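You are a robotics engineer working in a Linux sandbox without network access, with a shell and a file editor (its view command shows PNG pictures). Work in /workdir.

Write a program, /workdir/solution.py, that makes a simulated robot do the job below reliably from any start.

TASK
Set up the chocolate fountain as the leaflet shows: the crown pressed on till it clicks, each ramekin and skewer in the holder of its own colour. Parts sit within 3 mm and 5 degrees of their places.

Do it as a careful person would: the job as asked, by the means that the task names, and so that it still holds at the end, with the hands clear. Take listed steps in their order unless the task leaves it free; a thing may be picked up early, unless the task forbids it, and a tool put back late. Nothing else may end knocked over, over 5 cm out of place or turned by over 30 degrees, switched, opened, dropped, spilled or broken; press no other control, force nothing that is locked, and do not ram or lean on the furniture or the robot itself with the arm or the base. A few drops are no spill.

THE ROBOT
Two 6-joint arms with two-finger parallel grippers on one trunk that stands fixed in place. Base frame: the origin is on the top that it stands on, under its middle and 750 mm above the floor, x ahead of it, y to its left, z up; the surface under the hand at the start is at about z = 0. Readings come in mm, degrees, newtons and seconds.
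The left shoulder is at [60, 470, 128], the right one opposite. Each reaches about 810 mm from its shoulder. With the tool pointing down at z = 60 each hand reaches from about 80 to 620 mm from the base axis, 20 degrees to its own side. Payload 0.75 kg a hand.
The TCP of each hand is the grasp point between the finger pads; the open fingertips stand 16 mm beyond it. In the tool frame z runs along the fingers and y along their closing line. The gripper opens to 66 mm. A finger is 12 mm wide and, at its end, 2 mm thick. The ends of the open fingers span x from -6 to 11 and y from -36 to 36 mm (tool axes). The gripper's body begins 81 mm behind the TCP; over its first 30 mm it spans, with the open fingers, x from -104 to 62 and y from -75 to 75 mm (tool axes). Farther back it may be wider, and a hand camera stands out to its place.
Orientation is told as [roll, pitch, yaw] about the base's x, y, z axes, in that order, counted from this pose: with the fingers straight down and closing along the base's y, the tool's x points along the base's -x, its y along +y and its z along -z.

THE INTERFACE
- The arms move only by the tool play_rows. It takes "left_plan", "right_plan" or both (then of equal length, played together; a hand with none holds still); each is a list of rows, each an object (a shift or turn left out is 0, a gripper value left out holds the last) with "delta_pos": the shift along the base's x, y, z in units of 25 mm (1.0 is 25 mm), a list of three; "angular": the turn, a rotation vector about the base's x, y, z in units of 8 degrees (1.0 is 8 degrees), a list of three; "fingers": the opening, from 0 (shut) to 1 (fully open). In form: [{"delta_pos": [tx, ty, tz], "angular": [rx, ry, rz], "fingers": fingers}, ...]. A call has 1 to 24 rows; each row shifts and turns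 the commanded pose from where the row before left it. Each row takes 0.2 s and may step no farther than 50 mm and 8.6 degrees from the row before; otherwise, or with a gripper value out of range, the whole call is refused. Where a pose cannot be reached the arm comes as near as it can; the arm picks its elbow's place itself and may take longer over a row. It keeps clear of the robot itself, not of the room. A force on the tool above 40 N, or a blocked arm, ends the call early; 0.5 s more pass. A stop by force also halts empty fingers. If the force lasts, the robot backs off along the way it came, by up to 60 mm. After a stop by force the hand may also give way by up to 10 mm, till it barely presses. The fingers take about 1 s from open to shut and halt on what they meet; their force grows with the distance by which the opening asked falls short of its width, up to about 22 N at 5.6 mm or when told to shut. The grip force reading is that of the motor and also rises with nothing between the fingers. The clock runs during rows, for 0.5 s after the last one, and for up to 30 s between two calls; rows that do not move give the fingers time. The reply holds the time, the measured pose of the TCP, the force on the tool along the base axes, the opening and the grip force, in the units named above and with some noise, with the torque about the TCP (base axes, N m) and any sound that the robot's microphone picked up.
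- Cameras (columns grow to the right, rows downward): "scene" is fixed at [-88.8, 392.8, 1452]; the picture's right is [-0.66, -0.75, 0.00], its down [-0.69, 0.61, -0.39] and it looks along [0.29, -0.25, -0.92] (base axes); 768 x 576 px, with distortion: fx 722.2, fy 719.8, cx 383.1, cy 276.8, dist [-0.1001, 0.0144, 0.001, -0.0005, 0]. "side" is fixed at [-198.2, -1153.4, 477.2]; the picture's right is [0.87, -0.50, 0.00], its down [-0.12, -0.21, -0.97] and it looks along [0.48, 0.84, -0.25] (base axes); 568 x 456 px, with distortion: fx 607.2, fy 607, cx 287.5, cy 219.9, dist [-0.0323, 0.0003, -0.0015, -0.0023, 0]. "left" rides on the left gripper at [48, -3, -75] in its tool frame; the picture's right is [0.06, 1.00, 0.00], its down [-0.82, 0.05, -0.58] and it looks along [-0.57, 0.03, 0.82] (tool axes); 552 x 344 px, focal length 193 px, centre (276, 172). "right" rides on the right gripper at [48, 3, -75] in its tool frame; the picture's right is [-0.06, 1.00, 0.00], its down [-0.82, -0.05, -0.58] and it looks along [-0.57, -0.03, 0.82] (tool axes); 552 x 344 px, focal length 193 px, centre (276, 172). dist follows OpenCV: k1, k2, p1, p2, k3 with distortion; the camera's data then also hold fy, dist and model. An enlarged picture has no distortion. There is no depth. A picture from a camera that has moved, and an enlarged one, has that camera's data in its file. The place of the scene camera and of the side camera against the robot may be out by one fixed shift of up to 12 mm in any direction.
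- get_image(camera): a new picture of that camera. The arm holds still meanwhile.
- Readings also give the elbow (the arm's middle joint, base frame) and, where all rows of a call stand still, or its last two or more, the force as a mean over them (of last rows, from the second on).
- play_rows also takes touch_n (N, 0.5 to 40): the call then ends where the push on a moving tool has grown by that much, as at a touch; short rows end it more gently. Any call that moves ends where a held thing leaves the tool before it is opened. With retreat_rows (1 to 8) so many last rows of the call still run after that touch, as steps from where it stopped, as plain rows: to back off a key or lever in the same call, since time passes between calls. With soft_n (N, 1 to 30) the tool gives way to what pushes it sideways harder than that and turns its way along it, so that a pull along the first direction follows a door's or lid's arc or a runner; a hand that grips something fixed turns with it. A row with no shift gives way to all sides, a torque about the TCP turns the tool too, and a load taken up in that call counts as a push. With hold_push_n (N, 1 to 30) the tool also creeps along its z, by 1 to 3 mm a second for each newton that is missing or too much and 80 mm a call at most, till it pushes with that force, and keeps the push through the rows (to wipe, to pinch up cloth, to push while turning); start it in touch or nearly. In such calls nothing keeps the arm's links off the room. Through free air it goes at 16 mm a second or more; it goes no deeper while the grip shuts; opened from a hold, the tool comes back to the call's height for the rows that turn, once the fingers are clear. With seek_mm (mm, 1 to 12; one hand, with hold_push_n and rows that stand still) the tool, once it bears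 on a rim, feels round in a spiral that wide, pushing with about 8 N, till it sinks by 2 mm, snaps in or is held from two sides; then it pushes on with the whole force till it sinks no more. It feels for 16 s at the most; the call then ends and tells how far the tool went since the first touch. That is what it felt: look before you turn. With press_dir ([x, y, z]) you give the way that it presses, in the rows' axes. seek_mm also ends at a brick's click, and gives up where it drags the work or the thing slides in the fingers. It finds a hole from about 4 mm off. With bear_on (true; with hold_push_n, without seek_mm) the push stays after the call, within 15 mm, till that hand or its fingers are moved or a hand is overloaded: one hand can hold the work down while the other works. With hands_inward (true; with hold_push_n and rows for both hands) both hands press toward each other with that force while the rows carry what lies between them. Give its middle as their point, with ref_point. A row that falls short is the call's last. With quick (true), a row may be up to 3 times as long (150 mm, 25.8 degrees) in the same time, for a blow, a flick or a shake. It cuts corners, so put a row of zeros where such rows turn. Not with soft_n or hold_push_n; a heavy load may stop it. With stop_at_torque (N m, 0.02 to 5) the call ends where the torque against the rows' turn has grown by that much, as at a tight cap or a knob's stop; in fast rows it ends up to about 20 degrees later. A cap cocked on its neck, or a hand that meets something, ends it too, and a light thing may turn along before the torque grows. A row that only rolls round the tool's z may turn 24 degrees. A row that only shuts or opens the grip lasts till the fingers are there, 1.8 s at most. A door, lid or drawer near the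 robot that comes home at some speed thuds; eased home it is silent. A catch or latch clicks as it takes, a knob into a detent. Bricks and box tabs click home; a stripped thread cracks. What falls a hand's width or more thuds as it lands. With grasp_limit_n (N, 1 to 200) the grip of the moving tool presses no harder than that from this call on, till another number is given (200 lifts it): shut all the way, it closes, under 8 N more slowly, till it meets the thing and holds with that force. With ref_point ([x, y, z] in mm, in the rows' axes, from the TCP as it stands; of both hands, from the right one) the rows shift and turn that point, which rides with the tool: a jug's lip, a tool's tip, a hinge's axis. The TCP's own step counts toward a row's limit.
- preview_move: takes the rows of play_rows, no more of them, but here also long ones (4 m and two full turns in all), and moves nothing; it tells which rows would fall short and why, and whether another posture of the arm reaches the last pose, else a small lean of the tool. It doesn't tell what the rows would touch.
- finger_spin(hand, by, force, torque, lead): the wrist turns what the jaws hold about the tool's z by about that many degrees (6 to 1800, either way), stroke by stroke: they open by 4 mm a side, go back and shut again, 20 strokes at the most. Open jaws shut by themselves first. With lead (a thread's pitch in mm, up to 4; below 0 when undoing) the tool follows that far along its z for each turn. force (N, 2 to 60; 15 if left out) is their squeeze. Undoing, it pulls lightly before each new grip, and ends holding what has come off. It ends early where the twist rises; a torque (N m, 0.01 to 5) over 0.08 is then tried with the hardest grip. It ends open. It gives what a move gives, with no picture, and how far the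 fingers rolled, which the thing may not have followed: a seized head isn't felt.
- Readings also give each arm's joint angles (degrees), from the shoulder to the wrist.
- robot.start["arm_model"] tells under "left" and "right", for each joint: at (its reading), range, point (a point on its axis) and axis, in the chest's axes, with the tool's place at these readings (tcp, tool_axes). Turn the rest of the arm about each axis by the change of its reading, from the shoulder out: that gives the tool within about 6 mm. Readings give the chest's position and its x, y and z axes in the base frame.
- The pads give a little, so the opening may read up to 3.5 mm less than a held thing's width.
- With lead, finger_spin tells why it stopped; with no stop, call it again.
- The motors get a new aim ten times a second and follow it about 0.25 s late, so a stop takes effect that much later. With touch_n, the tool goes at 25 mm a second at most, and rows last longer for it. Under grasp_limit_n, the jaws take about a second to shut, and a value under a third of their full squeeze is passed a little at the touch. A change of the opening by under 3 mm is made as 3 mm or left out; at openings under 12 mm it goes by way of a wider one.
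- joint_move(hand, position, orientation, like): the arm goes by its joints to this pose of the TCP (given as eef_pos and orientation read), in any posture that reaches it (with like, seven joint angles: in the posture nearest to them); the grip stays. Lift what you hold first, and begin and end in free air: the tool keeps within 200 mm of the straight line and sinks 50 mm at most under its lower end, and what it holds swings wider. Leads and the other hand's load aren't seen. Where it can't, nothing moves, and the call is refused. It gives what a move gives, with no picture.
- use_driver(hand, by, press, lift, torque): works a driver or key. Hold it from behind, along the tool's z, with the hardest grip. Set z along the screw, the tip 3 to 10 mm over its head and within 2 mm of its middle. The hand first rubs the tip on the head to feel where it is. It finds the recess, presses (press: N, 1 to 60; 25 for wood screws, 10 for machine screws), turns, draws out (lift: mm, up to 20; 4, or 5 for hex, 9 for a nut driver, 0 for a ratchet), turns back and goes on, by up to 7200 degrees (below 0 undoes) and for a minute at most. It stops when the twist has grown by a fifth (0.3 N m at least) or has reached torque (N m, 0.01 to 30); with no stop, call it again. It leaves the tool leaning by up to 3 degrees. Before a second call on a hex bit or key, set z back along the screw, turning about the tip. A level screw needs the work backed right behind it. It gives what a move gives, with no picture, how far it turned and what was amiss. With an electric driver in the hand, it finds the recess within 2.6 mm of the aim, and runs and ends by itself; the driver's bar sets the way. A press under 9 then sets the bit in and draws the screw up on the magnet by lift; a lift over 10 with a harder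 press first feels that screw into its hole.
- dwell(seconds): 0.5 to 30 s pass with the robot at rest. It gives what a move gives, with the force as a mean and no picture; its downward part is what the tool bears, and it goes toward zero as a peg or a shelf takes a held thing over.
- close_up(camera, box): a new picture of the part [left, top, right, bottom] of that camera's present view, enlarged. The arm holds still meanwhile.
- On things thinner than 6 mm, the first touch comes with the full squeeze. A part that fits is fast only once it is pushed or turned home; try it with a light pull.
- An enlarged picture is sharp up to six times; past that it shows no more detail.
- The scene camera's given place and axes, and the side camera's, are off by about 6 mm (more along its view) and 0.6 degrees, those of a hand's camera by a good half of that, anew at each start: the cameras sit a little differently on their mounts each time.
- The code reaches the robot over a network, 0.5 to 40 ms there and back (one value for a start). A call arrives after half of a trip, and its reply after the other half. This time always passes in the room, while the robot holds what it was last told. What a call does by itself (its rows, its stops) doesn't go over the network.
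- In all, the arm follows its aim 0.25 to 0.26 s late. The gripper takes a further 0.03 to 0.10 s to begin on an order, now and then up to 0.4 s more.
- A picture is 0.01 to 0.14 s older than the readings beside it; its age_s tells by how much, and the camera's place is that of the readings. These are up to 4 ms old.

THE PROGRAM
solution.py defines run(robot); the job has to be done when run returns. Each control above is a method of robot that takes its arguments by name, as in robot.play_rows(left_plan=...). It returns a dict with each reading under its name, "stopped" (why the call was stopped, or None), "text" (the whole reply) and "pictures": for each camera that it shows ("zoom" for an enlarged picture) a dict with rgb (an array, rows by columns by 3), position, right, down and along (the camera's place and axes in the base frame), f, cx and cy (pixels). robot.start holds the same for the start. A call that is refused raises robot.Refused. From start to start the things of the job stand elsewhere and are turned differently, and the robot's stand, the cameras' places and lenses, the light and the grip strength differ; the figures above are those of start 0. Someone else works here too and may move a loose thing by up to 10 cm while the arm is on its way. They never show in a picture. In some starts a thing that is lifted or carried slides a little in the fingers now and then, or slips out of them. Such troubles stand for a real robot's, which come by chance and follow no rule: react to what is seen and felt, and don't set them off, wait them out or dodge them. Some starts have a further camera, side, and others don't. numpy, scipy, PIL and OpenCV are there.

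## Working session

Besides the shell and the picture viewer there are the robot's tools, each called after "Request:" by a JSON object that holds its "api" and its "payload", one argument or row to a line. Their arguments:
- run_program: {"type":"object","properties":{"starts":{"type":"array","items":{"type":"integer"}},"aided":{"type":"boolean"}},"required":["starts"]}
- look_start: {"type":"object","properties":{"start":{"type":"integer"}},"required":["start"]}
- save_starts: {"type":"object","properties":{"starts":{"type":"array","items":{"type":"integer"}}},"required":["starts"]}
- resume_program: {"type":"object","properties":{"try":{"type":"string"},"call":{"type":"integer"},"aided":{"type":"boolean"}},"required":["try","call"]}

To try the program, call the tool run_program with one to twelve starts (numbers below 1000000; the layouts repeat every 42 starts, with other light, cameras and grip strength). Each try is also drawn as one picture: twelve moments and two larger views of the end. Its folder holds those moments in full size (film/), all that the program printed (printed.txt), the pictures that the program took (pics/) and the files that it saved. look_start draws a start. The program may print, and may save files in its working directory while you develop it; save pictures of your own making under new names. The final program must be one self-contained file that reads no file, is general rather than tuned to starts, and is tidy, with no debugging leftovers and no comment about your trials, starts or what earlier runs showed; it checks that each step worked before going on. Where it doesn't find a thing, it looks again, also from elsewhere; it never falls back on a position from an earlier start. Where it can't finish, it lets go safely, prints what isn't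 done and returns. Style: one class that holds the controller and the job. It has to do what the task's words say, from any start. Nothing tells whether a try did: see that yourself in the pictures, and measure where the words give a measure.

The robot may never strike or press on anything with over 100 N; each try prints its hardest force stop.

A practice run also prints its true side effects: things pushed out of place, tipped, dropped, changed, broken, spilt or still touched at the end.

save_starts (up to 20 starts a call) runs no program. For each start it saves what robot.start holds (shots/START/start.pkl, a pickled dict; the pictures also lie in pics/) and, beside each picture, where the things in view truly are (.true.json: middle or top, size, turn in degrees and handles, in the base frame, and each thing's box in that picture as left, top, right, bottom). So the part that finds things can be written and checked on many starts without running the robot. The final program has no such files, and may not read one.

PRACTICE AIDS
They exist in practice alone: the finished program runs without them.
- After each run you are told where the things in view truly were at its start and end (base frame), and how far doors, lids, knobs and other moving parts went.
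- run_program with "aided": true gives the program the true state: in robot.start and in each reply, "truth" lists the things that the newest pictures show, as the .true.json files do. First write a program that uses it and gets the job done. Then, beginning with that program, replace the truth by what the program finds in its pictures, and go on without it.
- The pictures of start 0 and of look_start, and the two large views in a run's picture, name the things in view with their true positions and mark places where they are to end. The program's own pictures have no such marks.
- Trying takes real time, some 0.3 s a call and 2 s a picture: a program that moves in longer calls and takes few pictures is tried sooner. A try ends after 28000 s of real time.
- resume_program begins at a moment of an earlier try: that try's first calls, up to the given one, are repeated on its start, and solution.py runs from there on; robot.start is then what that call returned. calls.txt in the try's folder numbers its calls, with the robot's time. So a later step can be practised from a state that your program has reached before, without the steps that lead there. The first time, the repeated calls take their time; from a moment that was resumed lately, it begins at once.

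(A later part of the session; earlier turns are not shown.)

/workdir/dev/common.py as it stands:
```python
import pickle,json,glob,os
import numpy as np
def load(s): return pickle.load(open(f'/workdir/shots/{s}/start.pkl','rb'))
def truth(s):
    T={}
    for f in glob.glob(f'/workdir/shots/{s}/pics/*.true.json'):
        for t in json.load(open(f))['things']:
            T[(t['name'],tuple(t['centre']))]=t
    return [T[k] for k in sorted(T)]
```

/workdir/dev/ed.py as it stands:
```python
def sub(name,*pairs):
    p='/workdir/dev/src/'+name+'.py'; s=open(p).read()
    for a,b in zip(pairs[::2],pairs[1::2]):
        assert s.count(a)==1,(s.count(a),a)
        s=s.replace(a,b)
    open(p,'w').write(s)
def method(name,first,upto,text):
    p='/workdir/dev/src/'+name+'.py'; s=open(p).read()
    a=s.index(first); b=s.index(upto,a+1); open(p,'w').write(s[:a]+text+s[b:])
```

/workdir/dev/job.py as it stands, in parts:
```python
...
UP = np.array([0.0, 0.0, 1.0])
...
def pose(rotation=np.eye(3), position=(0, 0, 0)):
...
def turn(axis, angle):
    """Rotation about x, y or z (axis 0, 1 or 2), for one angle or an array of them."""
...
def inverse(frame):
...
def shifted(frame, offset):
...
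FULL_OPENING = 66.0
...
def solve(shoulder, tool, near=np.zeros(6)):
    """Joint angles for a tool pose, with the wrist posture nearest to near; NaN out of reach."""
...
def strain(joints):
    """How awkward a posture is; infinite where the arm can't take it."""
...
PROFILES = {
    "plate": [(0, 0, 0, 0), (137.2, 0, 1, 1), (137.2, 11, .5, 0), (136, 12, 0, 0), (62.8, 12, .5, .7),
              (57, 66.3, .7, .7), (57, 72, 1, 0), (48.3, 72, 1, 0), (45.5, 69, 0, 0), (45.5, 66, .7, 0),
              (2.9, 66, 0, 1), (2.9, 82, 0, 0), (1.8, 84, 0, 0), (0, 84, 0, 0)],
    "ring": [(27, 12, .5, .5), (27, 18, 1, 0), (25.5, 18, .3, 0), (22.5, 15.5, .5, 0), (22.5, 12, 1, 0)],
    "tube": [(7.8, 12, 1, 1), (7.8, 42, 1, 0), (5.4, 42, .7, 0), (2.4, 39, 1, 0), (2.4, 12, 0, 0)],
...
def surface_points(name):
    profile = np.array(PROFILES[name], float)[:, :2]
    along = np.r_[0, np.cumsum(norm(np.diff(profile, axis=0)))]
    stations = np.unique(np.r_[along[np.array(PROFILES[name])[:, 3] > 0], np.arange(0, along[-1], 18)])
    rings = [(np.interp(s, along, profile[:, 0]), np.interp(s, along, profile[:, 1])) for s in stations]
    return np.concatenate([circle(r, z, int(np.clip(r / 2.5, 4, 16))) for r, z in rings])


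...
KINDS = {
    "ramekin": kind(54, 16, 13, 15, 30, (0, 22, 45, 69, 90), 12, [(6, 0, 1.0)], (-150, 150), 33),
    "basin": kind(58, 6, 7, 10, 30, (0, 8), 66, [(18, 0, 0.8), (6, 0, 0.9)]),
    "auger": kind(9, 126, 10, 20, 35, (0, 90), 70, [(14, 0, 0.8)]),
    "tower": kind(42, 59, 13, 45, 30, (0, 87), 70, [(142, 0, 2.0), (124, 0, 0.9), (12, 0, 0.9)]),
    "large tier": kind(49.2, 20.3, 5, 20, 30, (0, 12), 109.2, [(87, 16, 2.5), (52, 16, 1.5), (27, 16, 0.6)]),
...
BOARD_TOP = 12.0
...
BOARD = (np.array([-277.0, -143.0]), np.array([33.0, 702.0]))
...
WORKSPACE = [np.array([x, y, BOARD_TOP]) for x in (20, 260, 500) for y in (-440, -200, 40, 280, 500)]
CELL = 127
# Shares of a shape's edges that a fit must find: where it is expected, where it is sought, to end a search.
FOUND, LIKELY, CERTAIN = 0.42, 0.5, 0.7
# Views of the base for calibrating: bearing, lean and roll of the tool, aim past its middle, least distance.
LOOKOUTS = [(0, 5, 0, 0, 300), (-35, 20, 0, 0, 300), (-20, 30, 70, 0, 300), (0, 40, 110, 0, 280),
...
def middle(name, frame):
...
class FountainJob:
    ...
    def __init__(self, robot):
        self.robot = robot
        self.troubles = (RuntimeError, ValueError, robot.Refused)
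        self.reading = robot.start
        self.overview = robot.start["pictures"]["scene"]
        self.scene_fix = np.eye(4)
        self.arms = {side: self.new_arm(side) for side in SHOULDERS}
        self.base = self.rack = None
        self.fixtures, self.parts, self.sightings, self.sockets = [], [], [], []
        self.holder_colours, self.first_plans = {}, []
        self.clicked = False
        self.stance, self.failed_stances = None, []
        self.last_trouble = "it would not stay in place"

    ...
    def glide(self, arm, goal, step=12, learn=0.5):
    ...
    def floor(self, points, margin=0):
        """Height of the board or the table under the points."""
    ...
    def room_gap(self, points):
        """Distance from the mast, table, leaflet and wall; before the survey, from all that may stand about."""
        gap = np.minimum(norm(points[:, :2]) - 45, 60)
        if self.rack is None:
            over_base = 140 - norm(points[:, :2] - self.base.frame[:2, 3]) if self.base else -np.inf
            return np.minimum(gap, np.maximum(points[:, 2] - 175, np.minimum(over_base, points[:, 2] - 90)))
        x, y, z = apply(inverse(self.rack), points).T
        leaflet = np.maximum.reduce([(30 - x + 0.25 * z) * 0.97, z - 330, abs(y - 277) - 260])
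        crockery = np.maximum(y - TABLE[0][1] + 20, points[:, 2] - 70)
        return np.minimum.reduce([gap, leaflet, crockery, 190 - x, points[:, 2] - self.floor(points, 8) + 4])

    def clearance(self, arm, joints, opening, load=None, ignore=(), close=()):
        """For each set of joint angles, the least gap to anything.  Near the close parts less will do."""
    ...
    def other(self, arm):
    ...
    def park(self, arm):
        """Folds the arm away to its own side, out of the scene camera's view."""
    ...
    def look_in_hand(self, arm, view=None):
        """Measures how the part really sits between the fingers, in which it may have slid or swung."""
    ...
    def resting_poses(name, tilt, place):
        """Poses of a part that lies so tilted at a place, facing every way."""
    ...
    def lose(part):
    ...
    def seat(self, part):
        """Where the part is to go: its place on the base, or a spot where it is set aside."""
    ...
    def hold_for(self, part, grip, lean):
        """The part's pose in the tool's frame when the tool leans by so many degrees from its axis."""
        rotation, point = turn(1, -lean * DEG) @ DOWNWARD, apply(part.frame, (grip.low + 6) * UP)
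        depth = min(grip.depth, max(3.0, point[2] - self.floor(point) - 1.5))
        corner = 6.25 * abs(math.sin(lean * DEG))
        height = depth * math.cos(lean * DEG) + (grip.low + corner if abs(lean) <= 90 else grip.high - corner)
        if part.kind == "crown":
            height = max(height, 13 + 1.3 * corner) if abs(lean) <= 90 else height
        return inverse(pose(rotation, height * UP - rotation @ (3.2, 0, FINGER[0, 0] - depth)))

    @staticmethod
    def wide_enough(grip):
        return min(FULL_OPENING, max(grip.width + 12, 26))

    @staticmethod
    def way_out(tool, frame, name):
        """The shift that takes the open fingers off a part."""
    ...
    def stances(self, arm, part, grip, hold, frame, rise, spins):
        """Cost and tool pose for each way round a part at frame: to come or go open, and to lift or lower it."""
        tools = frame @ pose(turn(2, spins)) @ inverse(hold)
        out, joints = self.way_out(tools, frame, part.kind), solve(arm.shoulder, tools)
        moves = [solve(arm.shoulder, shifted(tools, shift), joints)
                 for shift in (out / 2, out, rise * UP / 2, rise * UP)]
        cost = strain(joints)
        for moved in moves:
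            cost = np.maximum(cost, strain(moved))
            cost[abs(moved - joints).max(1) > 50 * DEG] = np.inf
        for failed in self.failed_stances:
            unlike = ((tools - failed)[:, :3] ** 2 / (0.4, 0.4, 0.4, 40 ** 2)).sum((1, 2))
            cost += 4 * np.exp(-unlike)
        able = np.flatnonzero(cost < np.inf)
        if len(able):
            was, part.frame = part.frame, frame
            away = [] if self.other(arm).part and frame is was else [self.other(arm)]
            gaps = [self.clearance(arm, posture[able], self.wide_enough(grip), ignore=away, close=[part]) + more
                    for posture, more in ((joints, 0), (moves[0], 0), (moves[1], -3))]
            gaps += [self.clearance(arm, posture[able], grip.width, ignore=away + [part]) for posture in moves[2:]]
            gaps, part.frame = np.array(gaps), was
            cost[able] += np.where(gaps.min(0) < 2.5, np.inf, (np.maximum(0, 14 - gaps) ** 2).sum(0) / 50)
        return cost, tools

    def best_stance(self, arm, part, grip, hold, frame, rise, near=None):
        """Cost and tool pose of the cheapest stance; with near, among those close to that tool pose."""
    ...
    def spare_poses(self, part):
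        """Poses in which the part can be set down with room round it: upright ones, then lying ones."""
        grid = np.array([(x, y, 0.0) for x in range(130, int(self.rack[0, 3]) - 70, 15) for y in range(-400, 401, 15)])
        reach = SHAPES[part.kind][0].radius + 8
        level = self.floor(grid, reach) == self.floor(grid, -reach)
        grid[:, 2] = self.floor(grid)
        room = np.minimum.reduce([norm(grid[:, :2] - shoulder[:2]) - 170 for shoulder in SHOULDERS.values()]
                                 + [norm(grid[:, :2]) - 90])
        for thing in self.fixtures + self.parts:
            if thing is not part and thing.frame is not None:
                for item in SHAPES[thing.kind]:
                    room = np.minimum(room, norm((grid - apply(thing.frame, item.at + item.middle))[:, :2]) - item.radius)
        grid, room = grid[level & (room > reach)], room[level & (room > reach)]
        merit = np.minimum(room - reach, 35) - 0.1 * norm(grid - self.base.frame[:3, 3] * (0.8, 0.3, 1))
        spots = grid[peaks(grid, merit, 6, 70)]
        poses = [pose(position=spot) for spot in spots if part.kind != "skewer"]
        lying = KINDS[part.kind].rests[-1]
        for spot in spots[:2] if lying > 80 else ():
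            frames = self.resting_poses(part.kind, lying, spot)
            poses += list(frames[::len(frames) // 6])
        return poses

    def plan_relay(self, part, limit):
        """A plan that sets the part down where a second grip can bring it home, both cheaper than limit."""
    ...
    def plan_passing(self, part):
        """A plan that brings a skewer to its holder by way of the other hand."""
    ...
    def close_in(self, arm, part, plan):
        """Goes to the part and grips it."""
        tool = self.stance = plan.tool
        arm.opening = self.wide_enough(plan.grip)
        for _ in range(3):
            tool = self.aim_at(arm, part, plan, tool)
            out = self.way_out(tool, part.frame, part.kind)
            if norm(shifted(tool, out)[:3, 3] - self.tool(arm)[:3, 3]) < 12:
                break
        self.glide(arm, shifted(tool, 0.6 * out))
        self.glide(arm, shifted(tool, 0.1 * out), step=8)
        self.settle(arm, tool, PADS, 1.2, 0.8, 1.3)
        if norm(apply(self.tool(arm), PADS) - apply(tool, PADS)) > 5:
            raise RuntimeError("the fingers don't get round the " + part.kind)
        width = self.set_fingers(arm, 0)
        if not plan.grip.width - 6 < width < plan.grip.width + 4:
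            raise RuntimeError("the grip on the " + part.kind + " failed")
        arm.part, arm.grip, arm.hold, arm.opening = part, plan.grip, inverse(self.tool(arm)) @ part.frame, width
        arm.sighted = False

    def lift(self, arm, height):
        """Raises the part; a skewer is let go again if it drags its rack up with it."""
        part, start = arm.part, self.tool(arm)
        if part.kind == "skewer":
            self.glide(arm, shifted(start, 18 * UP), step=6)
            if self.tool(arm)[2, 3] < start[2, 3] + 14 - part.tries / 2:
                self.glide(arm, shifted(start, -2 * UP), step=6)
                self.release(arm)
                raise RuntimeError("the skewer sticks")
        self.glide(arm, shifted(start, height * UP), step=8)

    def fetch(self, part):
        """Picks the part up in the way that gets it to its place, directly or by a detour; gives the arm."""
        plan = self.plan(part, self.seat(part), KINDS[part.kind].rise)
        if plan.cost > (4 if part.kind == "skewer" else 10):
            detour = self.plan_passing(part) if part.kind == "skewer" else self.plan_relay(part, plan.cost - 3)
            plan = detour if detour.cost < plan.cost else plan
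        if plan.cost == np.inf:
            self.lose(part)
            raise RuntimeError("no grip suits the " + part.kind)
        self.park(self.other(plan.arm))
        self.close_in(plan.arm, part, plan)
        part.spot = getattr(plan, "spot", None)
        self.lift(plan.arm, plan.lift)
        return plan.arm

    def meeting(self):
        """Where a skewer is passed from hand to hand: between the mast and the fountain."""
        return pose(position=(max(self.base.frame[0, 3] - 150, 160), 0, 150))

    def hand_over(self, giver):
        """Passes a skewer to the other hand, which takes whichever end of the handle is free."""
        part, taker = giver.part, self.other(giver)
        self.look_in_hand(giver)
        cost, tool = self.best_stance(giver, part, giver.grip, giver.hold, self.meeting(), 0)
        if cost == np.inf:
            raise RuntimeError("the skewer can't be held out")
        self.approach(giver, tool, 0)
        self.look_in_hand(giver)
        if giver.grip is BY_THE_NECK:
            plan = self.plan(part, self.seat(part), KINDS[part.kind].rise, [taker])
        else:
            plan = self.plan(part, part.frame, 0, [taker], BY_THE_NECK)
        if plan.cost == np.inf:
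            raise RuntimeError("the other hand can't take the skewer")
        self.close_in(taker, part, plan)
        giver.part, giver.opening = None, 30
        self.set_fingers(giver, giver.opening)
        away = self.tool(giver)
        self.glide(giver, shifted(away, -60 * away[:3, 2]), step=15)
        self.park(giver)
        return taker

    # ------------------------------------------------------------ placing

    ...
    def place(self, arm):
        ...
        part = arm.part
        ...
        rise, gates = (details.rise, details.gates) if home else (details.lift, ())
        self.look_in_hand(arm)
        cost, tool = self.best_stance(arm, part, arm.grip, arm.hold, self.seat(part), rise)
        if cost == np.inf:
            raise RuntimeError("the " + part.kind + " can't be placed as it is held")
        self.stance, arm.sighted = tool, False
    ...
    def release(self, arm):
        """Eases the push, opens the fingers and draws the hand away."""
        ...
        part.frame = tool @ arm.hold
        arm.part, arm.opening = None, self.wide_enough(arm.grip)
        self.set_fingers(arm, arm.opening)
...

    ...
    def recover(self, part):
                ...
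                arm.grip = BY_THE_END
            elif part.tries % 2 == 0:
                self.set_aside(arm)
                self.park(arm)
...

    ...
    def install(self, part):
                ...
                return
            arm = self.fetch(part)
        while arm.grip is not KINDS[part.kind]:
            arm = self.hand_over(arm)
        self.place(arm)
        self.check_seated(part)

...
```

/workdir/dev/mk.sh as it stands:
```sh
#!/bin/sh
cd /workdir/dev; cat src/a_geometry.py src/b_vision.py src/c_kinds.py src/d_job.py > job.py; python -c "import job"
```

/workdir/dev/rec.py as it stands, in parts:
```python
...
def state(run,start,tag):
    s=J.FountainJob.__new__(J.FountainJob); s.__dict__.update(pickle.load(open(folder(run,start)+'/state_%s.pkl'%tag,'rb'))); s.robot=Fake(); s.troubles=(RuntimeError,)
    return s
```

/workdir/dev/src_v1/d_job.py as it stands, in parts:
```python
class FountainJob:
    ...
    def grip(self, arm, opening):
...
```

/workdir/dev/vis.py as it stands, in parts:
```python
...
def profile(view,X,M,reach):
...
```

```bash
cd /workdir/dev && cat > e21.py <<'E'
from ed import *
sub('d_job','''        if part.kind == "crown":
            height = max(height, 13 + 1.3 * corner) if abs(lean) <= 90 else height
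''','',
'''    def wide_enough(grip):
        return min(FULL_OPENING, max(grip.width + 12, 26))
''','''    def wide_enough(part):
        if part.kind == "skewer" and part.frame[2, 2] < 0.5:
            return 19
        return min(FULL_OPENING, max(KINDS[part.kind].width + 12, 26))
''',
'self.clearance(arm, posture[able], self.wide_enough(grip)','self.clearance(arm, posture[able], self.wide_enough(part)',
'self.wide_enough(plan.grip)','self.wide_enough(part)',
'self.wide_enough(arm.grip)','self.wide_enough(part)',
'np.where(gaps.min(0) < 2.5, np.inf,','np.where(gaps.min(0) < self.least_gap, np.inf,',
'        self.stance, self.failed_stances = None, []\n','        self.stance, self.failed_stances, self.least_gap = None, [], GAPS[0]\n',
'''        return np.minimum.reduce([gap, leaflet, crockery, 190 - x, points[:, 2] - self.floor(points, 8) + 4])
''','''        board = np.maximum.reduce([BOARD[0][0] - x, x - BOARD[1][0], BOARD[0][1] - y, y - BOARD[1][1],
                                   z - BOARD_TOP + 4])
        return np.minimum.reduce([gap, leaflet, crockery, board, 190 - x, z + 4])
''',
'''        lying = KINDS[part.kind].rests[-1]
        for spot in spots[:2] if lying > 80 else ():
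            frames = self.resting_poses(part.kind, lying, spot)
            poses += list(frames[::len(frames) // 6])
''','''        tilts = (83, 68) if part.kind == "skewer" else [tilt for tilt in KINDS[part.kind].rests if tilt > 80]
        for tilt, spot in itertools.product(tilts, spots[:2]):
            frames = self.resting_poses(part.kind, tilt, spot)
            poses += list(frames[::len(frames) // 6])
''',
'''            elif part.tries % 2 == 0:
''','''            elif part.tries % (6 if part.kind == "skewer" else 2) == 0:
''')
method('d_job','    def lift(self','    def meeting','''    def lift(self, arm, height):
        """Raises the part; lets it go again if it drags its rack up with it or slides in the fingers."""
        part, start, hold = arm.part, self.tool(arm), arm.hold
        if part.kind == "skewer":
            self.glide(arm, shifted(start, 18 * UP), step=6)
            if self.tool(arm)[2, 3] < start[2, 3] + 14 - part.tries / 2:
                self.glide(arm, shifted(start, -2 * UP), step=6)
                self.release(arm)
                raise RuntimeError("the skewer sticks")
        self.glide(arm, shifted(start, height * UP), step=8)
        self.look_in_hand(arm)
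        slide = (middle(part.kind, start @ hold) - middle(part.kind, start @ arm.hold))[2]
        if slide > 3 and part.kind not in ("auger", "tower", "skewer") and part.tries < 6:
            self.glide(arm, shifted(start, (slide + 4) * UP), step=6)
            self.glide(arm, shifted(start, (slide - 1) * UP), step=3, learn=0)
            self.release(arm)
            raise RuntimeError("the " + part.kind + " slid in the fingers")

    def fetch(self, part):
        """Picks the part up in the way that gets it to its place, directly or by a detour; gives the arm."""
        for self.least_gap in GAPS:
            plan = self.plan(part, self.seat(part), KINDS[part.kind].rise)
            if plan.cost > (4 if part.kind == "skewer" else 10):
                detour = self.plan_passing(part) if part.kind == "skewer" else self.plan_relay(part, plan.cost - 3)
                plan = detour if detour.cost < plan.cost else plan
            if plan.cost < np.inf:
                break
        else:
            self.lose(part)
            raise RuntimeError("no grip suits the " + part.kind)
        self.park(self.other(plan.arm))
        self.close_in(plan.arm, part, plan)
        self.least_gap = GAPS[0]
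        self.lift(plan.arm, plan.lift)
        part.spot = getattr(plan, "spot", None)
        return plan.arm

''')
sub('d_job','''        part, taker = giver.part, self.other(giver)
        self.look_in_hand(giver)
''','''        part, taker = giver.part, self.other(giver)
''','''        self.park(giver)
        return taker
''','''        self.park(giver)
        self.look_in_hand(taker)
        return taker
''','''        self.look_in_hand(arm)
        cost, tool = self.best_stance(arm, part, arm.grip, arm.hold, self.seat(part), rise)
''','''        cost, tool = self.best_stance(arm, part, arm.grip, arm.hold, self.seat(part), rise)
''','''            arm = self.fetch(part)
        while''','''            arm = self.fetch(part)
        else:
            self.look_in_hand(arm)
        while''')
sub('c_kinds','CELL = 127\n','CELL = 127\n# Room that the hand leaves to other things: as a rule, and where a part can\'t be got at otherwise.\nGAPS = (2.5, -1, -4)\n')
E
python e21.py && ./mk.sh && sed -i 's/s.troubles=(RuntimeError,)/s.troubles=(RuntimeError,); s.__dict__.setdefault("least_gap",2.5); s.__dict__.setdefault("first_plans",[])/' rec.py && cat > t33.py <<'E'
from rec import *; import time
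np.set_printoptions(suppress=True,precision=1,linewidth=160)
def show(r): return (r.arm.side,r.lean,round(float(r.cost),1),getattr(r,'spot',np.eye(4))[:3,2:].T.round(1).tolist()) if r.cost<np.inf else None
s=state(18,3,'0378t'); arm=s.arms['right']; p=arm.part; arm.grip=J.BY_THE_NECK
print([float(round(s.best_stance(arm,p,arm.grip,arm.hold,x,44)[0],1)) for x in s.spare_poses(p)])
arm.grip=J.KINDS['skewer']; arm.hold=s.hold_for(p,arm.grip,17)
print([float(round(s.best_stance(arm,p,arm.grip,arm.hold,x,44)[0],1)) for x in s.spare_poses(p)])
s=state(18,3,'0585')
for p in [p for p in s.parts if p.kind=='skewer' and not p.placed and p.frame is not None]:
    for s.least_gap in J.GAPS:
        t=time.time(); print(p.frame[:3,3],show(s.plan_passing(p)),time.time()-t)
s=state(18,0,'0323'); p=[p for p in s.parts if p.kind=='crown'][0]
for at in ((592,-327,0),(400,-300,12),(300,300,12)):
    p.frame=s.resting_poses('crown',180,np.array(at,float))[0]
    t=time.time(); print(show(s.plan(p,s.seat(p),43)),time.time()-t); print(show(s.plan_relay(p,np.inf)),time.time()-t)
E
python t33.py
```

```text
[1.8, 1.5, 1.6, 1.9, 2.5, 3.2, 2.1, 2.9, inf, inf, 2.9, 3.6, inf, 3.1, 1.1, 0.6, 0.7, 1.2, 1.8, 1.5, 0.8, 1.0, 0.6, 0.6, 1.2, 3.1, inf, 1.7]
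[inf, inf, inf, inf, inf, inf, inf, inf, inf, inf, inf, inf, inf, inf, inf, inf, inf, inf, 2.9, 1.8, inf, inf, inf, inf, inf, inf, 1.8, inf]
[225.4 -84.9   2.8] None 0.7322745323181152
[225.4 -84.9   2.8] ('right', 85, 8.2, [[0.0, 0.0, 1.0], [0.0, 0.0, 0.0]]) 0.20182585716247559
[225.4 -84.9   2.8] ('right', 85, 8.2, [[0.0, 0.0, 1.0], [0.0, 0.0, 0.0]]) 0.2388150691986084
None 0.4419746398925781
None 14.676005125045776
None 0.5192937850952148
None 16.05459189414978
None 0.5220484733581543
None 15.870993375778198
```

```bash
cd /workdir/dev && cat > t34.py <<'E'
from rec import *; import time
np.set_printoptions(suppress=True,precision=1,linewidth=160)
s=state(18,0,'0323'); p=[p for p in s.parts if p.kind=='crown'][0]; g=J.KINDS['crown']
print(s.base.frame[:3,3])
f=lambda x: '%.0f'%x if x<np.inf else '-'
for at in ((592,-327,0),(400,-300,12)):
    p.frame=s.resting_poses('crown',180,np.array(at,float))[0]
    for arm in s.arms.values(): print(arm.side,[(l,f(s.best_stance(arm,p,g,s.hold_for(p,g,l),p.frame,30)[0])) for l in (-150,-140,-135,-130,-125,120,125,130,135,140,150)])
was=p.frame
for spot in s.spare_poses(p):
    p.frame=spot; on=s.plan(p,s.seat(p),g.rise); p.frame=was
    print(spot[:3,3],spot[:3,2],f(on.cost),getattr(on,'lean',''),[[f(s.best_stance(arm,p,g,s.hold_for(p,g,l),spot,30)[0]) for l in (-140,-135,-130,125,130,135,140)] for arm in s.arms.values()])
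E
python t34.py | sed "s/'//g"
```

```text
[393.  71.  12.]
left [(-150, -), (-140, -), (-135, -), (-130, -), (-125, -), (120, -), (125, -), (130, -), (135, -), (140, -), (150, -)]
right [(-150, -), (-140, -), (-135, -), (-130, -), (-125, -), (120, -), (125, -), (130, -), (135, -), (140, -), (150, -)]
left [(-150, -), (-140, -), (-135, -), (-130, -), (-125, -), (120, -), (125, -), (130, -), (135, -), (140, -), (150, -)]
right [(-150, -), (-140, -), (-135, -), (-130, -), (-125, -), (120, -), (125, -), (130, -), (135, -), (140, -), (150, -)]
[175.  20.   0.] [0. 0. 1.] 0 20 [[-, -, -, -, -, -, -], [-, -, -, -, -, -, -]]
[ 280. -115.   12.] [0. 0. 1.] 0 25 [[-, -, -, -, -, -, -], [-, -, -, -, -, -, -]]
[175.  95.   0.] [0. 0. 1.] 0 20 [[-, -, -, -, -, -, -], [-, -, -, -, -, -, -]]
[175. -55.   0.] [0. 0. 1.] 0 20 [[-, -, -, -, -, -, -], [-, -, -, -, -, -, -]]
[ 355. -145.   12.] [0. 0. 1.] 1 35 [[-, -, -, -, -, -, -], [-, -, -, -, -, -, -]]
[175. 170.   0.] [0. 0. 1.] 0 20 [[-, -, -, -, -, -, -], [-, -, -, -, -, -, -]]
[161.5  20.   24.7] [1. 0. 0.] 5 70 [[-, -, -, 3, 3, 4, -], [-, -, -, -, -, -, -]]
[168.3   8.3  24.7] [0.5 0.9 0. ] 2 45 [[-, -, -, 2, 5, -, -], [2, 3, 3, 1, 2, 3, 2]]
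[181.7   8.3  24.7] [-0.5  0.9  0. ] 2 35 [[-, -, -, -, -, -, -], [3, 1, 1, 1, 1, 1, 1]]
[188.5  20.   24.7] [-1.  0.  0.] 6 85 [[-, -, -, 1, 2, -, -], [-, -, -, 1, 2, -, -]]
[181.7  31.7  24.7] [-0.5 -0.9  0. ] 3 55 [[6, 1, 1, 1, 1, 2, 1], [-, -, -, -, -, -, -]]
[168.3  31.7  24.7] [ 0.5 -0.9  0. ] 3 55 [[2, 2, 2, 1, 2, 2, 2], [-, -, -, -, -, -, -]]
[ 266.5 -115.    36.7] [1. 0. 0.] 3 50 [[3, 1, 1, 1, 1, 1, 2], [1, 1, 1, 1, 1, 1, 1]]
[ 273.3 -126.7   36.7] [0.5 0.9 0. ] 6 75 [[-, -, -, -, -, -, -], [1, 2, 2, 1, 3, 2, 1]]
[ 286.7 -126.7   36.7] [-0.5  0.9  0. ] 2 45 [[-, -, -, -, -, -, -], [1, 1, 1, 1, 1, 1, 1]]
[ 293.5 -115.    36.7] [-1.  0.  0.] 2 45 [[-, -, -, -, -, -, -], [2, 0, 0, 1, 1, 1, 1]]
[ 286.7 -103.3   36.7] [-0.5 -0.9  0. ] 5 60 [[-, -, -, 1, 4, -, -], [-, -, -, 2, -, -, -]]
[ 273.3 -103.3   36.7] [ 0.5 -0.9  0. ] 3 55 [[2, 2, 1, 0, 0, 1, 1], [0, 0, 0, 1, 1, 1, 1]]
```

```bash
cd /workdir/dev && cat > t35.py <<'E'
from rec import *; import time
np.set_printoptions(suppress=True,precision=1,linewidth=160)
s=state(18,0,'0323'); p=[p for p in s.parts if p.kind=='crown'][0]; g=J.KINDS['crown']
p.frame=s.resting_poses('crown',180,np.array((400,-300,12.)))[0]; print(p.frame)
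arm=s.arms['right']; hold=s.hold_for(p,g,140); tools=p.frame@J.pose(J.turn(2,np.arange(0,360,45)*J.DEG))@J.inverse(hold)
j=J.solve(arm.shoulder,tools); print(tools[:,:3,3],tools[:,:3,2],J.strain(j)); print(s.clearance(arm,j,62,close=[p]))
print(s.way_out(tools,p.frame,'crown'))
E
python t35.py
```

```text
[[  -1.     0.     0.   400. ]
 [   0.     1.     0.  -300. ]
 [  -0.     0.    -1.    32.1]
 [   0.     0.     0.     1. ]]
[[ 410.8 -300.    21.8]
 [ 407.6 -307.6   21.8]
 [ 400.  -310.8   21.8]
 [ 392.4 -307.6   21.8]
 [ 389.2 -300.    21.8]
 [ 392.4 -292.4   21.8]
 [ 400.  -289.2   21.8]
 [ 407.6 -292.4   21.8]] [[-0.6  0.  -0.8]
 [-0.5  0.5 -0.8]
 [ 0.   0.6 -0.8]
 [ 0.5  0.5 -0.8]
 [ 0.6  0.  -0.8]
 [ 0.5 -0.5 -0.8]
 [ 0.  -0.6 -0.8]
 [-0.5 -0.5 -0.8]] [0.  0.3 0.7 3.  1.7 0.6 0.2 0. ]
[-19.7 -13.   -0.1  -0.1  -0.1  -0.1  -0.1 -28.5]
[[ 16.6   0.   30.1]
 [ 11.7 -11.7  30.1]
 [ -0.  -16.6  30.1]
 [-11.7 -11.7  30.1]
 [-16.6  -0.   30.1]
 [-11.7  11.7  30.1]
 [ -0.   16.6  30.1]
 [ 11.7  11.7  30.1]]
```

```bash
cd /workdir/dev && python - <<'E'
from ed import *
import job as J
print({k:len(J.surface_points(k)) for k in J.KINDS})
sub('a_geometry','''    stations = np.unique(np.r_[along[np.array(PROFILES[name])[:, 3] > 0], np.arange(0, along[-1], 18)])
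''','''    corners = (np.array(PROFILES[name])[:, 3] > 0) | (profile[:, 1] == profile[:, 1].max())
    stations = np.unique(np.r_[along[corners], np.arange(0, along[-1], 18)])
''')
E
./mk.sh; python -c "
import job as J
print({k:len(J.surface_points(k)) for k in J.KINDS})"; python t33.py | tail -6; cat t29.py; cat t16.py
```

```text
{'ramekin': 70, 'basin': 222, 'auger': 44, 'tower': 124, 'large tier': 159, 'medium tier': 126, 'small tier': 97, 'crown': 61, 'skewer': 52}
{'ramekin': 74, 'basin': 254, 'auger': 52, 'tower': 133, 'large tier': 176, 'medium tier': 141, 'small tier': 110, 'crown': 80, 'skewer': 60}
None 0.5136029720306396
('right', 135, 19.7, [[0.5, -0.9, 0.0], [273.3, -103.3, 36.7]]) 14.674914121627808
None 0.6332459449768066
('right', 125, 15.2, [[-0.5, 0.9, 0.0], [181.7, 8.3, 24.7]]) 14.681058168411255
None 0.5787656307220459
('left', 125, 14.7, [[0.5, -0.9, 0.0], [273.3, -103.3, 36.7]]) 15.207484245300293
from t27 import *
import json,sys
UP=J.UP
def ident(s,T,s0=None):
    def take_view(camera,points,margin):
        p=np.reshape(points,(-1,3)).mean(0); return min(T,key=lambda t:abs(t[0]-p)[:2].max())[1]
    s.take_view=take_view
if __name__=='__main__':
  for run,start in [(17,13),(17,27),(17,9),(17,5),(17,3),(15,8),(15,40),(15,0)][int(sys.argv[1]):int(sys.argv[2])]:
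    s,T=tiles(run,start); print('==',start); ident(s,T)
    truth=json.load(open('/workdir/shots/%d/pics/000_scene.true.json'%start))['things']
    s.fixtures=s.fixtures[:2]
    todo=[p for k in ("basin",)+J.ON_THE_TOWER[:3]+("tower","auger","ramekin","crown") for p in s.parts if p.kind==k]
    for p in todo: p.frame=None
    old=s.oddities
    def odd(t): r=old(t); print('  missing',[p.kind for p in todo if p.frame is None],[(round(float(o[0]),2),*o[1][:2].astype(int).tolist()) for o in r]); return r
    s.oddities=odd; on=s.note; sc={}
    def note(p,f): sc[id(p)]=f.score; on(p,f)
    s.note=note
    t=time.time(); ok=s.search(todo,T); print(ok,'%.1fs'%(time.time()-t))
    out=[]
    for p in todo:
        if p.frame is None: out.append(p.kind+' NONE'); continue
        m=J.middle(p.kind,p.frame); near=[t for t in truth if p.kind in t['name']]
        t=min(near,key=lambda t:J.norm(t['centre']-m)) if near else None
        out.append('%s %.2f t%.0f '%(p.kind[:3],sc[id(p)],np.degrees(np.arccos(p.frame[2,2])))+(str(m.round()) if t is None else '/%d %s'%(t['tilt'],(m-t['centre']).round())))
    print('  '+', '.join(out))
"""offline planner test with the truth (upright parts only)"""
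from common import *; from dbg import *; import job as J, time, sys
from job import *
def setup(st):
    s=load(st)
    class R: start=s; Refused=KeyError
    j=J.FountainJob(R); T=truth(st)
    for a in j.arms.values(): a.parked=True
    names={'auger':'auger','dipping skewer':'skewer','fountain basin':'basin','fountain tower':'tower'}
    b=[t for t in T if t['name']=='fountain base'][0]
    j.base=Record(kind='base',frame=pose(turn(2,(b['yaw']+90)*DEG),b['centre'][:2]+[12])); j.fixtures=[j.base]
    sk=np.array([t['centre'] for t in T if t['name']=='dipping skewer']).mean(0)
    j.rack=pose(position=(sk[0],sk[1],0)); j.fixtures.append(Record(kind='rack',frame=pose(position=(sk[0],sk[1],24))))
    for t in T:
        n=t['name']
        if n=='fountain base': continue
        k=names.get(n,'ramekin' if 'ramekin' in n else n)
        p=j.add_part(k); p.frame=pose(position=t['centre'][:2]+[t['foot_top_z'][0]]); p.centre=np.array(t['centre']); p.name=n; p.tilt=t['tilt']
        if k=='auger': j.fixtures.append(Record(kind='stand',frame=p.frame))
        if k=='ramekin': p.holder={'str':0,'spo':1,'mar':2}[n[:3]]
    for p,h in zip(sorted([p for p in j.parts if p.kind=='skewer'],key=lambda p:-p.frame[1,3]),(3,0,5,2,4,1)): p.holder=h
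    p=j.add_part('crown'); p.frame=pose(position=(sk[0]-18,sk[1]-190,0)) if all(norm(q.centre[:2]-(sk[0]-18,sk[1]-190))>65 for q in j.parts[:-1]) else pose(position=(sk[0]-95,sk[1]-110,12)); p.tilt=0; j.parts.sort(key=lambda p:ORDER.index(p.kind))
    return j

def pl(r): return '%s%d/%.1f'%(r.arm.side[0],r.lean,r.cost) if r.cost<np.inf else 'NONE'
def decide(j,part):
    d=KINDS[part.kind]; plan=j.plan(part,j.seat(part),d.rise); txt=pl(plan)
    if plan.cost>4 and part.kind=='skewer':
        q=j.plan_passing(part); txt+=' H:'+pl(q)+('E' if getattr(q,'grip',0) is BY_THE_END else ''); plan=q if q.cost<plan.cost else plan
    elif plan.cost>10:
        q=j.plan_relay(part,plan.cost-3); txt+=' R:'+pl(q)+(' t%d'%np.degrees(np.arccos(q.spot[2,2])) if q.cost<np.inf else ''); plan=q if q.cost<plan.cost else plan
    if getattr(plan,'lean',0)!=30 and plan.cost<(7 if part.kind=='skewer' else 4.5): return None
    return txt
if __name__=='__main__':
  for st in map(int,sys.argv[1:]):
    j=setup(st); t=time.time(); out=[]
    for p in j.parts:
        if p.tilt>4: p.frame=pose(position=(*p.centre[:2],float(j.floor(p.centre))))
    for part in j.parts:
        d=decide(j,part)
        if d: out.append(part.kind[:3]+str(part.holder)+('(%d)'%part.tilt if part.tilt>4 else '')+' '+d)
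        part.frame=j.seat(part); part.placed=True
    print(st,j.base.frame[:2,3],', '.join(out),'%.0fs'%(time.time()-t),flush=True)
```

```bash
cd /workdir/dev && python t16.py 0 19 31 2>&1 | tail -3; cat ../solution.py | head
```

```text
0 [397.  71.]  4s
19 [397.  71.]  4s
31 [397.  71.]  4s
import os; os.environ['OPENBLAS_NUM_THREADS']='1'
import sys; sys.path.insert(0,'/workdir/dev')
from harness import run
```

Request:
{"api": "run_program", "payload": {
  "starts": [0,1,2,6,7,10]
}}

```text
start 0: the program ran to its end; ended at 763 s after 590 calls; force stops 0; side effects: none; picture: runs/019_start0/film.png
truly, at the start (base frame, mm): fountain base middle [397.0, 71.0, 54.0], turned -90.0 degrees; fountain basin middle [456.0, 308.0, 32.0], turned -90.0 degrees; auger middle [497.0, 443.0, 95.0], turned -90.0 degrees; fountain tower middle [410.0, -129.0, 77.0], turned -90.0 degrees; large tier middle [332.0, 472.0, 27.0], turned 159.0 degrees; medium tier middle [295.0, 308.0, 25.0], turned -147.0 degrees; small tier middle [410.0, -217.0, 24.0], turned -90.0 degrees; strawberry ramekin middle [318.0, -124.0, 34.0], turned -90.0 degrees; sponge ramekin middle [226.0, -287.0, 28.0], turned 33.0 degrees; marshmallow ramekin middle [318.0, -300.0, 34.0], turned -90.0 degrees; dipping skewer middle [505.0, -143.0, 88.0], turned -90.0 degrees; dipping skewer middle [502.0, -302.0, 88.0], turned -90.0 degrees; dipping skewer middle [502.0, -224.0, 88.0], turned -90.0 degrees; dipping skewer middle [505.0, -108.0, 88.0], turned -90.0 degrees; dipping skewer middle [506.0, -262.0, 88.0], turned -90.0 degrees; dipping skewer middle [505.0, -186.0, 88.0], turned -90.0 degrees
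truly, at the end (base frame, mm): fountain base middle [397.0, 71.0, 54.0], turned -90.0 degrees; fountain basin middle [398.0, 71.0, 98.0], turned -120.0 degrees; auger middle [397.0, 71.0, 153.0], turned -127.0 degrees; fountain tower middle [398.0, 70.0, 147.0], turned -92.0 degrees; large tier middle [399.0, 70.0, 136.0], turned 111.0 degrees; medium tier middle [398.0, 70.0, 165.0], turned -157.0 degrees; small tier middle [398.0, 70.0, 191.0], turned -112.0 degrees; strawberry ramekin middle [321.0, 144.0, 46.0], turned -72.0 degrees; sponge ramekin middle [293.0, 72.0, 46.0], turned -38.0 degrees; marshmallow ramekin middle [322.0, -1.0, 46.0], turned -66.0 degrees; dipping skewer middle [406.0, 193.0, 88.0], turned 28.0 degrees; dipping skewer middle [447.0, 181.0, 88.0], turned 22.0 degrees; dipping skewer middle [481.0, 157.0, 88.0], turned 41.0 degrees; dipping skewer middle [482.0, -12.0, 88.0], turned -118.0 degrees; dipping skewer middle [450.0, -40.0, 88.0], turned -90.0 degrees; dipping skewer middle [405.0, -52.0, 88.0], turned -101.0 degrees
The fountain is set up.

start 1: the program ran to its end; ended at 800 s after 597 calls; force stops 0; side effects: none; picture: runs/019_start1/film.png
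truly, at the start (base frame, mm): fountain base middle [347.0, 71.0, 54.0], turned -90.0 degrees; fountain basin middle [406.0, 308.0, 32.0], turned -90.0 degrees; auger middle [447.0, 443.0, 95.0], turned -90.0 degrees; fountain tower middle [316.0, -127.0, 77.0], turned 89.0 degrees; large tier middle [305.0, 482.0, 27.0], turned -173.0 degrees; medium tier middle [240.0, 334.0, 25.0], turned 140.0 degrees; small tier middle [345.0, -217.0, 24.0], turned 1.0 degrees; strawberry ramekin middle [177.0, -259.0, 28.0], turned -11.0 degrees; sponge ramekin middle [177.0, -352.0, 28.0], turned -164.0 degrees; marshmallow ramekin middle [268.0, -300.0, 34.0], turned -90.0 degrees; dipping skewer middle [455.0, -144.0, 88.0], turned -90.0 degrees; dipping skewer middle [452.0, -302.0, 88.0], turned -90.0 degrees; dipping skewer middle [452.0, -224.0, 88.0], turned -90.0 degrees; dipping skewer middle [455.0, -108.0, 88.0], turned -90.0 degrees; dipping skewer middle [456.0, -262.0, 88.0], turned -90.0 degrees; dipping skewer middle [455.0, -186.0, 88.0], turned -90.0 degrees
truly, at the end (base frame, mm): fountain base middle [347.0, 71.0, 54.0], turned -90.0 degrees; fountain basin middle [347.0, 71.0, 98.0], turned -179.0 degrees; auger middle [347.0, 71.0, 153.0], turned -139.0 degrees; fountain tower middle [347.0, 72.0, 147.0], turned 100.0 degrees; large tier middle [347.0, 72.0, 136.0], turned 139.0 degrees; medium tier middle [347.0, 72.0, 165.0], turned 132.0 degrees; small tier middle [347.0, 72.0, 191.0], turned 51.0 degrees; strawberry ramekin middle [271.0, 145.0, 46.0], turned -141.0 degrees; sponge ramekin middle [242.0, 71.0, 46.0], turned 43.0 degrees; marshmallow ramekin middle [272.0, -1.0, 46.0], turned -60.0 degrees; dipping skewer middle [353.0,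 192.0, 88.0], turned 26.0 degrees; dipping skewer middle [396.0, 181.0, 88.0], turned 38.0 degrees; dipping skewer middle [433.0, 156.0, 88.0], turned 40.0 degrees; dipping skewer middle [432.0, -13.0, 88.0], turned -121.0 degrees; dipping skewer middle [397.0, -39.0, 88.0], turned -69.0 degrees; dipping skewer middle [354.0, -46.0, 88.0], turned -101.0 degrees
The fountain is set up.

start 2: the program ran to its end; ended at 759 s after 573 calls; force stops 0; side effects: none; picture: runs/019_start2/film.png
truly, at the start (base frame, mm): fountain base middle [347.0, 71.0, 54.0], turned -90.0 degrees; fountain basin middle [406.0, 308.0, 32.0], turned -90.0 degrees; auger middle [447.0, 443.0, 95.0], turned -90.0 degrees; fountain tower middle [313.0, -135.0, 77.0], turned -124.0 degrees; large tier middle [287.0, 480.0, 27.0], turned -126.0 degrees; medium tier middle [266.0, 295.0, 25.0], turned -99.0 degrees; small tier middle [356.0, -252.0, 24.0], turned 92.0 degrees; strawberry ramekin middle [161.0, -205.0, 27.0], turned -120.0 degrees; sponge ramekin middle [268.0, -212.0, 34.0], turned -90.0 degrees; marshmallow ramekin middle [204.0, -294.0, 34.0], turned 154.0 degrees; dipping skewer middle [455.0, -143.0, 88.0], turned -90.0 degrees; dipping skewer middle [452.0, -302.0, 88.0], turned -90.0 degrees; dipping skewer middle [452.0, -224.0, 88.0], turned -90.0 degrees; dipping skewer middle [455.0, -108.0, 88.0], turned -90.0 degrees; dipping skewer middle [456.0, -261.0, 88.0], turned -90.0 degrees; dipping skewer middle [455.0, -186.0, 88.0], turned -90.0 degrees
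truly, at the end (base frame, mm): fountain base middle [347.0, 71.0, 54.0], turned -90.0 degrees; fountain basin middle [348.0, 70.0, 98.0], turned -121.0 degrees; auger middle [347.0, 71.0, 153.0], turned -129.0 degrees; fountain tower middle [348.0, 70.0, 147.0], turned -103.0 degrees; large tier middle [348.0, 69.0, 136.0], turned -175.0 degrees; medium tier middle [349.0, 70.0, 165.0], turned -103.0 degrees; small tier middle [348.0, 70.0, 191.0], turned 78.0 degrees; strawberry ramekin middle [272.0, 145.0, 46.0], turned 64.0 degrees; sponge ramekin middle [242.0, 71.0, 46.0], turned -92.0 degrees; marshmallow ramekin middle [271.0, -2.0, 46.0], turned 153.0 degrees; dipping skewer middle [353.0, 193.0, 88.0], turned 45.0 degrees; dipping skewer middle [398.0, 177.0, 88.0], turned -12.0 degrees; dipping skewer middle [436.0, 156.0, 88.0], turned 40.0 degrees; dipping skewer middle [433.0, -9.0, 88.0], turned -122.0 degrees; dipping skewer middle [397.0, -39.0, 88.0], turned -69.0 degrees; dipping skewer middle [354.0, -49.0, 88.0], turned -100.0 degrees
The fountain is set up.

start 6: the program ran to its end; ended at 746 s after 554 calls; force stops 0; side effects: none; picture: runs/019_start6/film.png
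truly, at the start (base frame, mm): fountain base middle [397.0, 21.0, 54.0], turned -90.0 degrees; fountain basin middle [456.0, 258.0, 32.0], turned -90.0 degrees; auger middle [497.0, 393.0, 95.0], turned -90.0 degrees; fountain tower middle [410.0, -179.0, 77.0], turned -90.0 degrees; large tier middle [299.0, 428.0, 27.0], turned 23.0 degrees; medium tier middle [296.0, 261.0, 25.0], turned -54.0 degrees; small tier middle [347.0, -299.0, 24.0], turned 86.0 degrees; strawberry ramekin middle [199.0, -240.0, 27.0], turned -87.0 degrees; sponge ramekin middle [335.0, -173.0, 34.0], turned 5.0 degrees; marshmallow ramekin middle [245.0, -360.0, 34.0], turned -51.0 degrees; dipping skewer middle [505.0, -193.0, 88.0], turned -90.0 degrees; dipping skewer middle [502.0, -352.0, 88.0], turned -90.0 degrees; dipping skewer middle [502.0, -274.0, 88.0], turned -90.0 degrees; dipping skewer middle [505.0, -158.0, 88.0], turned -90.0 degrees; dipping skewer middle [506.0, -311.0, 88.0], turned -90.0 degrees; dipping skewer middle [505.0, -236.0, 88.0], turned -90.0 degrees
truly, at the end (base frame, mm): fountain base middle [397.0, 21.0, 54.0], turned -90.0 degrees; fountain basin middle [397.0, 21.0, 98.0], turned -110.0 degrees; auger middle [397.0, 21.0, 153.0], turned -138.0 degrees; fountain tower middle [397.0, 22.0, 147.0], turned 20.0 degrees; large tier middle [397.0, 21.0, 136.0], turned -6.0 degrees; medium tier middle [396.0, 22.0, 165.0], turned -87.0 degrees; small tier middle [396.0, 22.0, 191.0], turned 87.0 degrees; strawberry ramekin middle [322.0, 95.0, 46.0], turned 66.0 degrees; sponge ramekin middle [293.0, 22.0, 46.0], turned 16.0 degrees; marshmallow ramekin middle [322.0, -52.0, 46.0], turned -18.0 degrees; dipping skewer middle [406.0, 140.0,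 88.0], turned 30.0 degrees; dipping skewer middle [450.0, 128.0, 88.0], turned 28.0 degrees; dipping skewer middle [485.0, 107.0, 88.0], turned 40.0 degrees; dipping skewer middle [481.0, -62.0, 88.0], turned -121.0 degrees; dipping skewer middle [446.0, -85.0, 88.0], turned -50.0 degrees; dipping skewer middle [405.0, -95.0, 88.0], turned -100.0 degrees
The fountain is set up.

start 7: the program ran to its end; ended at 821 s after 622 calls; force stops 0; side effects: none; picture: runs/019_start7/film.png
truly, at the start (base frame, mm): fountain base middle [397.0, 21.0, 54.0], turned -90.0 degrees; fountain basin middle [456.0, 258.0, 32.0], turned -90.0 degrees; auger middle [497.0, 393.0, 95.0], turned -90.0 degrees; fountain tower middle [410.0, -179.0, 77.0], turned -90.0 degrees; large tier middle [271.0, 429.0, 23.0], turned 37.0 degrees; medium tier middle [260.0, 239.0, 25.0], turned 6.0 degrees; small tier middle [410.0, -267.0, 24.0], turned -90.0 degrees; strawberry ramekin middle [225.0, -175.0, 28.0], turned -112.0 degrees; sponge ramekin middle [227.0, -320.0, 28.0], turned -61.0 degrees; marshmallow ramekin middle [333.0, -358.0, 34.0], turned -49.0 degrees; dipping skewer middle [505.0, -193.0, 88.0], turned -90.0 degrees; dipping skewer middle [502.0, -352.0, 88.0], turned -90.0 degrees; dipping skewer middle [502.0, -274.0, 88.0], turned -90.0 degrees; dipping skewer middle [505.0, -158.0, 88.0], turned -90.0 degrees; dipping skewer middle [506.0, -311.0, 88.0], turned -90.0 degrees; dipping skewer middle [505.0, -236.0, 88.0], turned -90.0 degrees
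truly, at the end (base frame, mm): fountain base middle [397.0, 21.0, 54.0], turned -90.0 degrees; fountain basin middle [398.0, 21.0, 98.0], turned -109.0 degrees; auger middle [397.0, 21.0, 153.0], turned -125.0 degrees; fountain tower middle [398.0, 21.0, 147.0], turned 29.0 degrees; large tier middle [398.0, 20.0, 136.0], turned -39.0 degrees; medium tier middle [399.0, 20.0, 165.0], turned -129.0 degrees; small tier middle [398.0, 20.0, 191.0], turned -86.0 degrees; strawberry ramekin middle [322.0, 93.0, 46.0], turned -93.0 degrees; sponge ramekin middle [292.0, 21.0, 46.0], turned -106.0 degrees; marshmallow ramekin middle [323.0, -52.0, 46.0], turned -9.0 degrees; dipping skewer middle [403.0, 138.0, 88.0], turned 18.0 degrees; dipping skewer middle [450.0, 129.0, 88.0], turned 40.0 degrees; dipping skewer middle [484.0, 105.0, 88.0], turned 40.0 degrees; dipping skewer middle [482.0, -60.0, 88.0], turned -119.0 degrees; dipping skewer middle [447.0, -89.0, 88.0], turned -80.0 degrees; dipping skewer middle [402.0, -99.0, 88.0], turned -100.0 degrees
The fountain is set up.

start 10: the program ran to its end; ended at 1332 s after 1017 calls; force stops 0; side effects: none; picture: runs/019_start10/film.png
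truly, at the start (base frame, mm): fountain base middle [347.0, 71.0, 54.0], turned -90.0 degrees; fountain basin middle [406.0, 308.0, 32.0], turned -90.0 degrees; auger middle [447.0, 443.0, 95.0], turned -90.0 degrees; fountain tower middle [360.0, -129.0, 77.0], turned -90.0 degrees; large tier middle [285.0, 459.0, 27.0], turned -6.0 degrees; medium tier middle [273.0, 309.0, 25.0], turned 92.0 degrees; small tier middle [486.0, -383.0, 12.0], turned 50.0 degrees; strawberry ramekin middle [208.0, -123.0, 34.0], turned -148.0 degrees; sponge ramekin middle [268.0, -212.0, 34.0], turned -90.0 degrees; marshmallow ramekin middle [212.0, -300.0, 34.0], turned 167.0 degrees; dipping skewer middle [455.0, -144.0, 88.0], turned -90.0 degrees; dipping skewer middle [452.0, -302.0, 88.0], turned -90.0 degrees; dipping skewer middle [452.0, -224.0, 88.0], turned -90.0 degrees; dipping skewer middle [455.0, -108.0, 88.0], turned -90.0 degrees; dipping skewer middle [456.0, -262.0, 88.0], turned -90.0 degrees; dipping skewer middle [455.0, -186.0, 88.0], turned -90.0 degrees
truly, at the end (base frame, mm): fountain base middle [344.0, 71.0, 54.0], turned -90.0 degrees; fountain basin middle [345.0, 70.0, 98.0], turned -110.0 degrees; auger middle [345.0, 71.0, 153.0], turned -141.0 degrees; fountain tower middle [346.0, 70.0, 147.0], turned -84.0 degrees; large tier middle [347.0, 70.0, 136.0], turned -63.0 degrees; medium tier middle [347.0, 70.0, 165.0], turned 81.0 degrees; small tier middle [346.0, 70.0, 191.0], turned 20.0 degrees; strawberry ramekin middle [270.0, 144.0, 46.0], turned -129.0 degrees; sponge ramekin middle [239.0, 71.0, 46.0], turned -91.0 degrees; marshmallow ramekin middle [269.0, -2.0, 46.0], turned -174.0 degrees; dipping skewer middle [352.0,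 -45.0, 88.0], turned -72.0 degrees; dipping skewer middle [355.0, 193.0, 88.0], turned 41.0 degrees; dipping skewer middle [431.0, 156.0, 88.0], turned 19.0 degrees; dipping skewer middle [393.0, -36.0, 88.0], turned -38.0 degrees; dipping skewer middle [432.0, -10.0, 88.0], turned 7.0 degrees; dipping skewer middle [395.0, 180.0, 88.0], turned 7.0 degrees
The fountain is set up.
```

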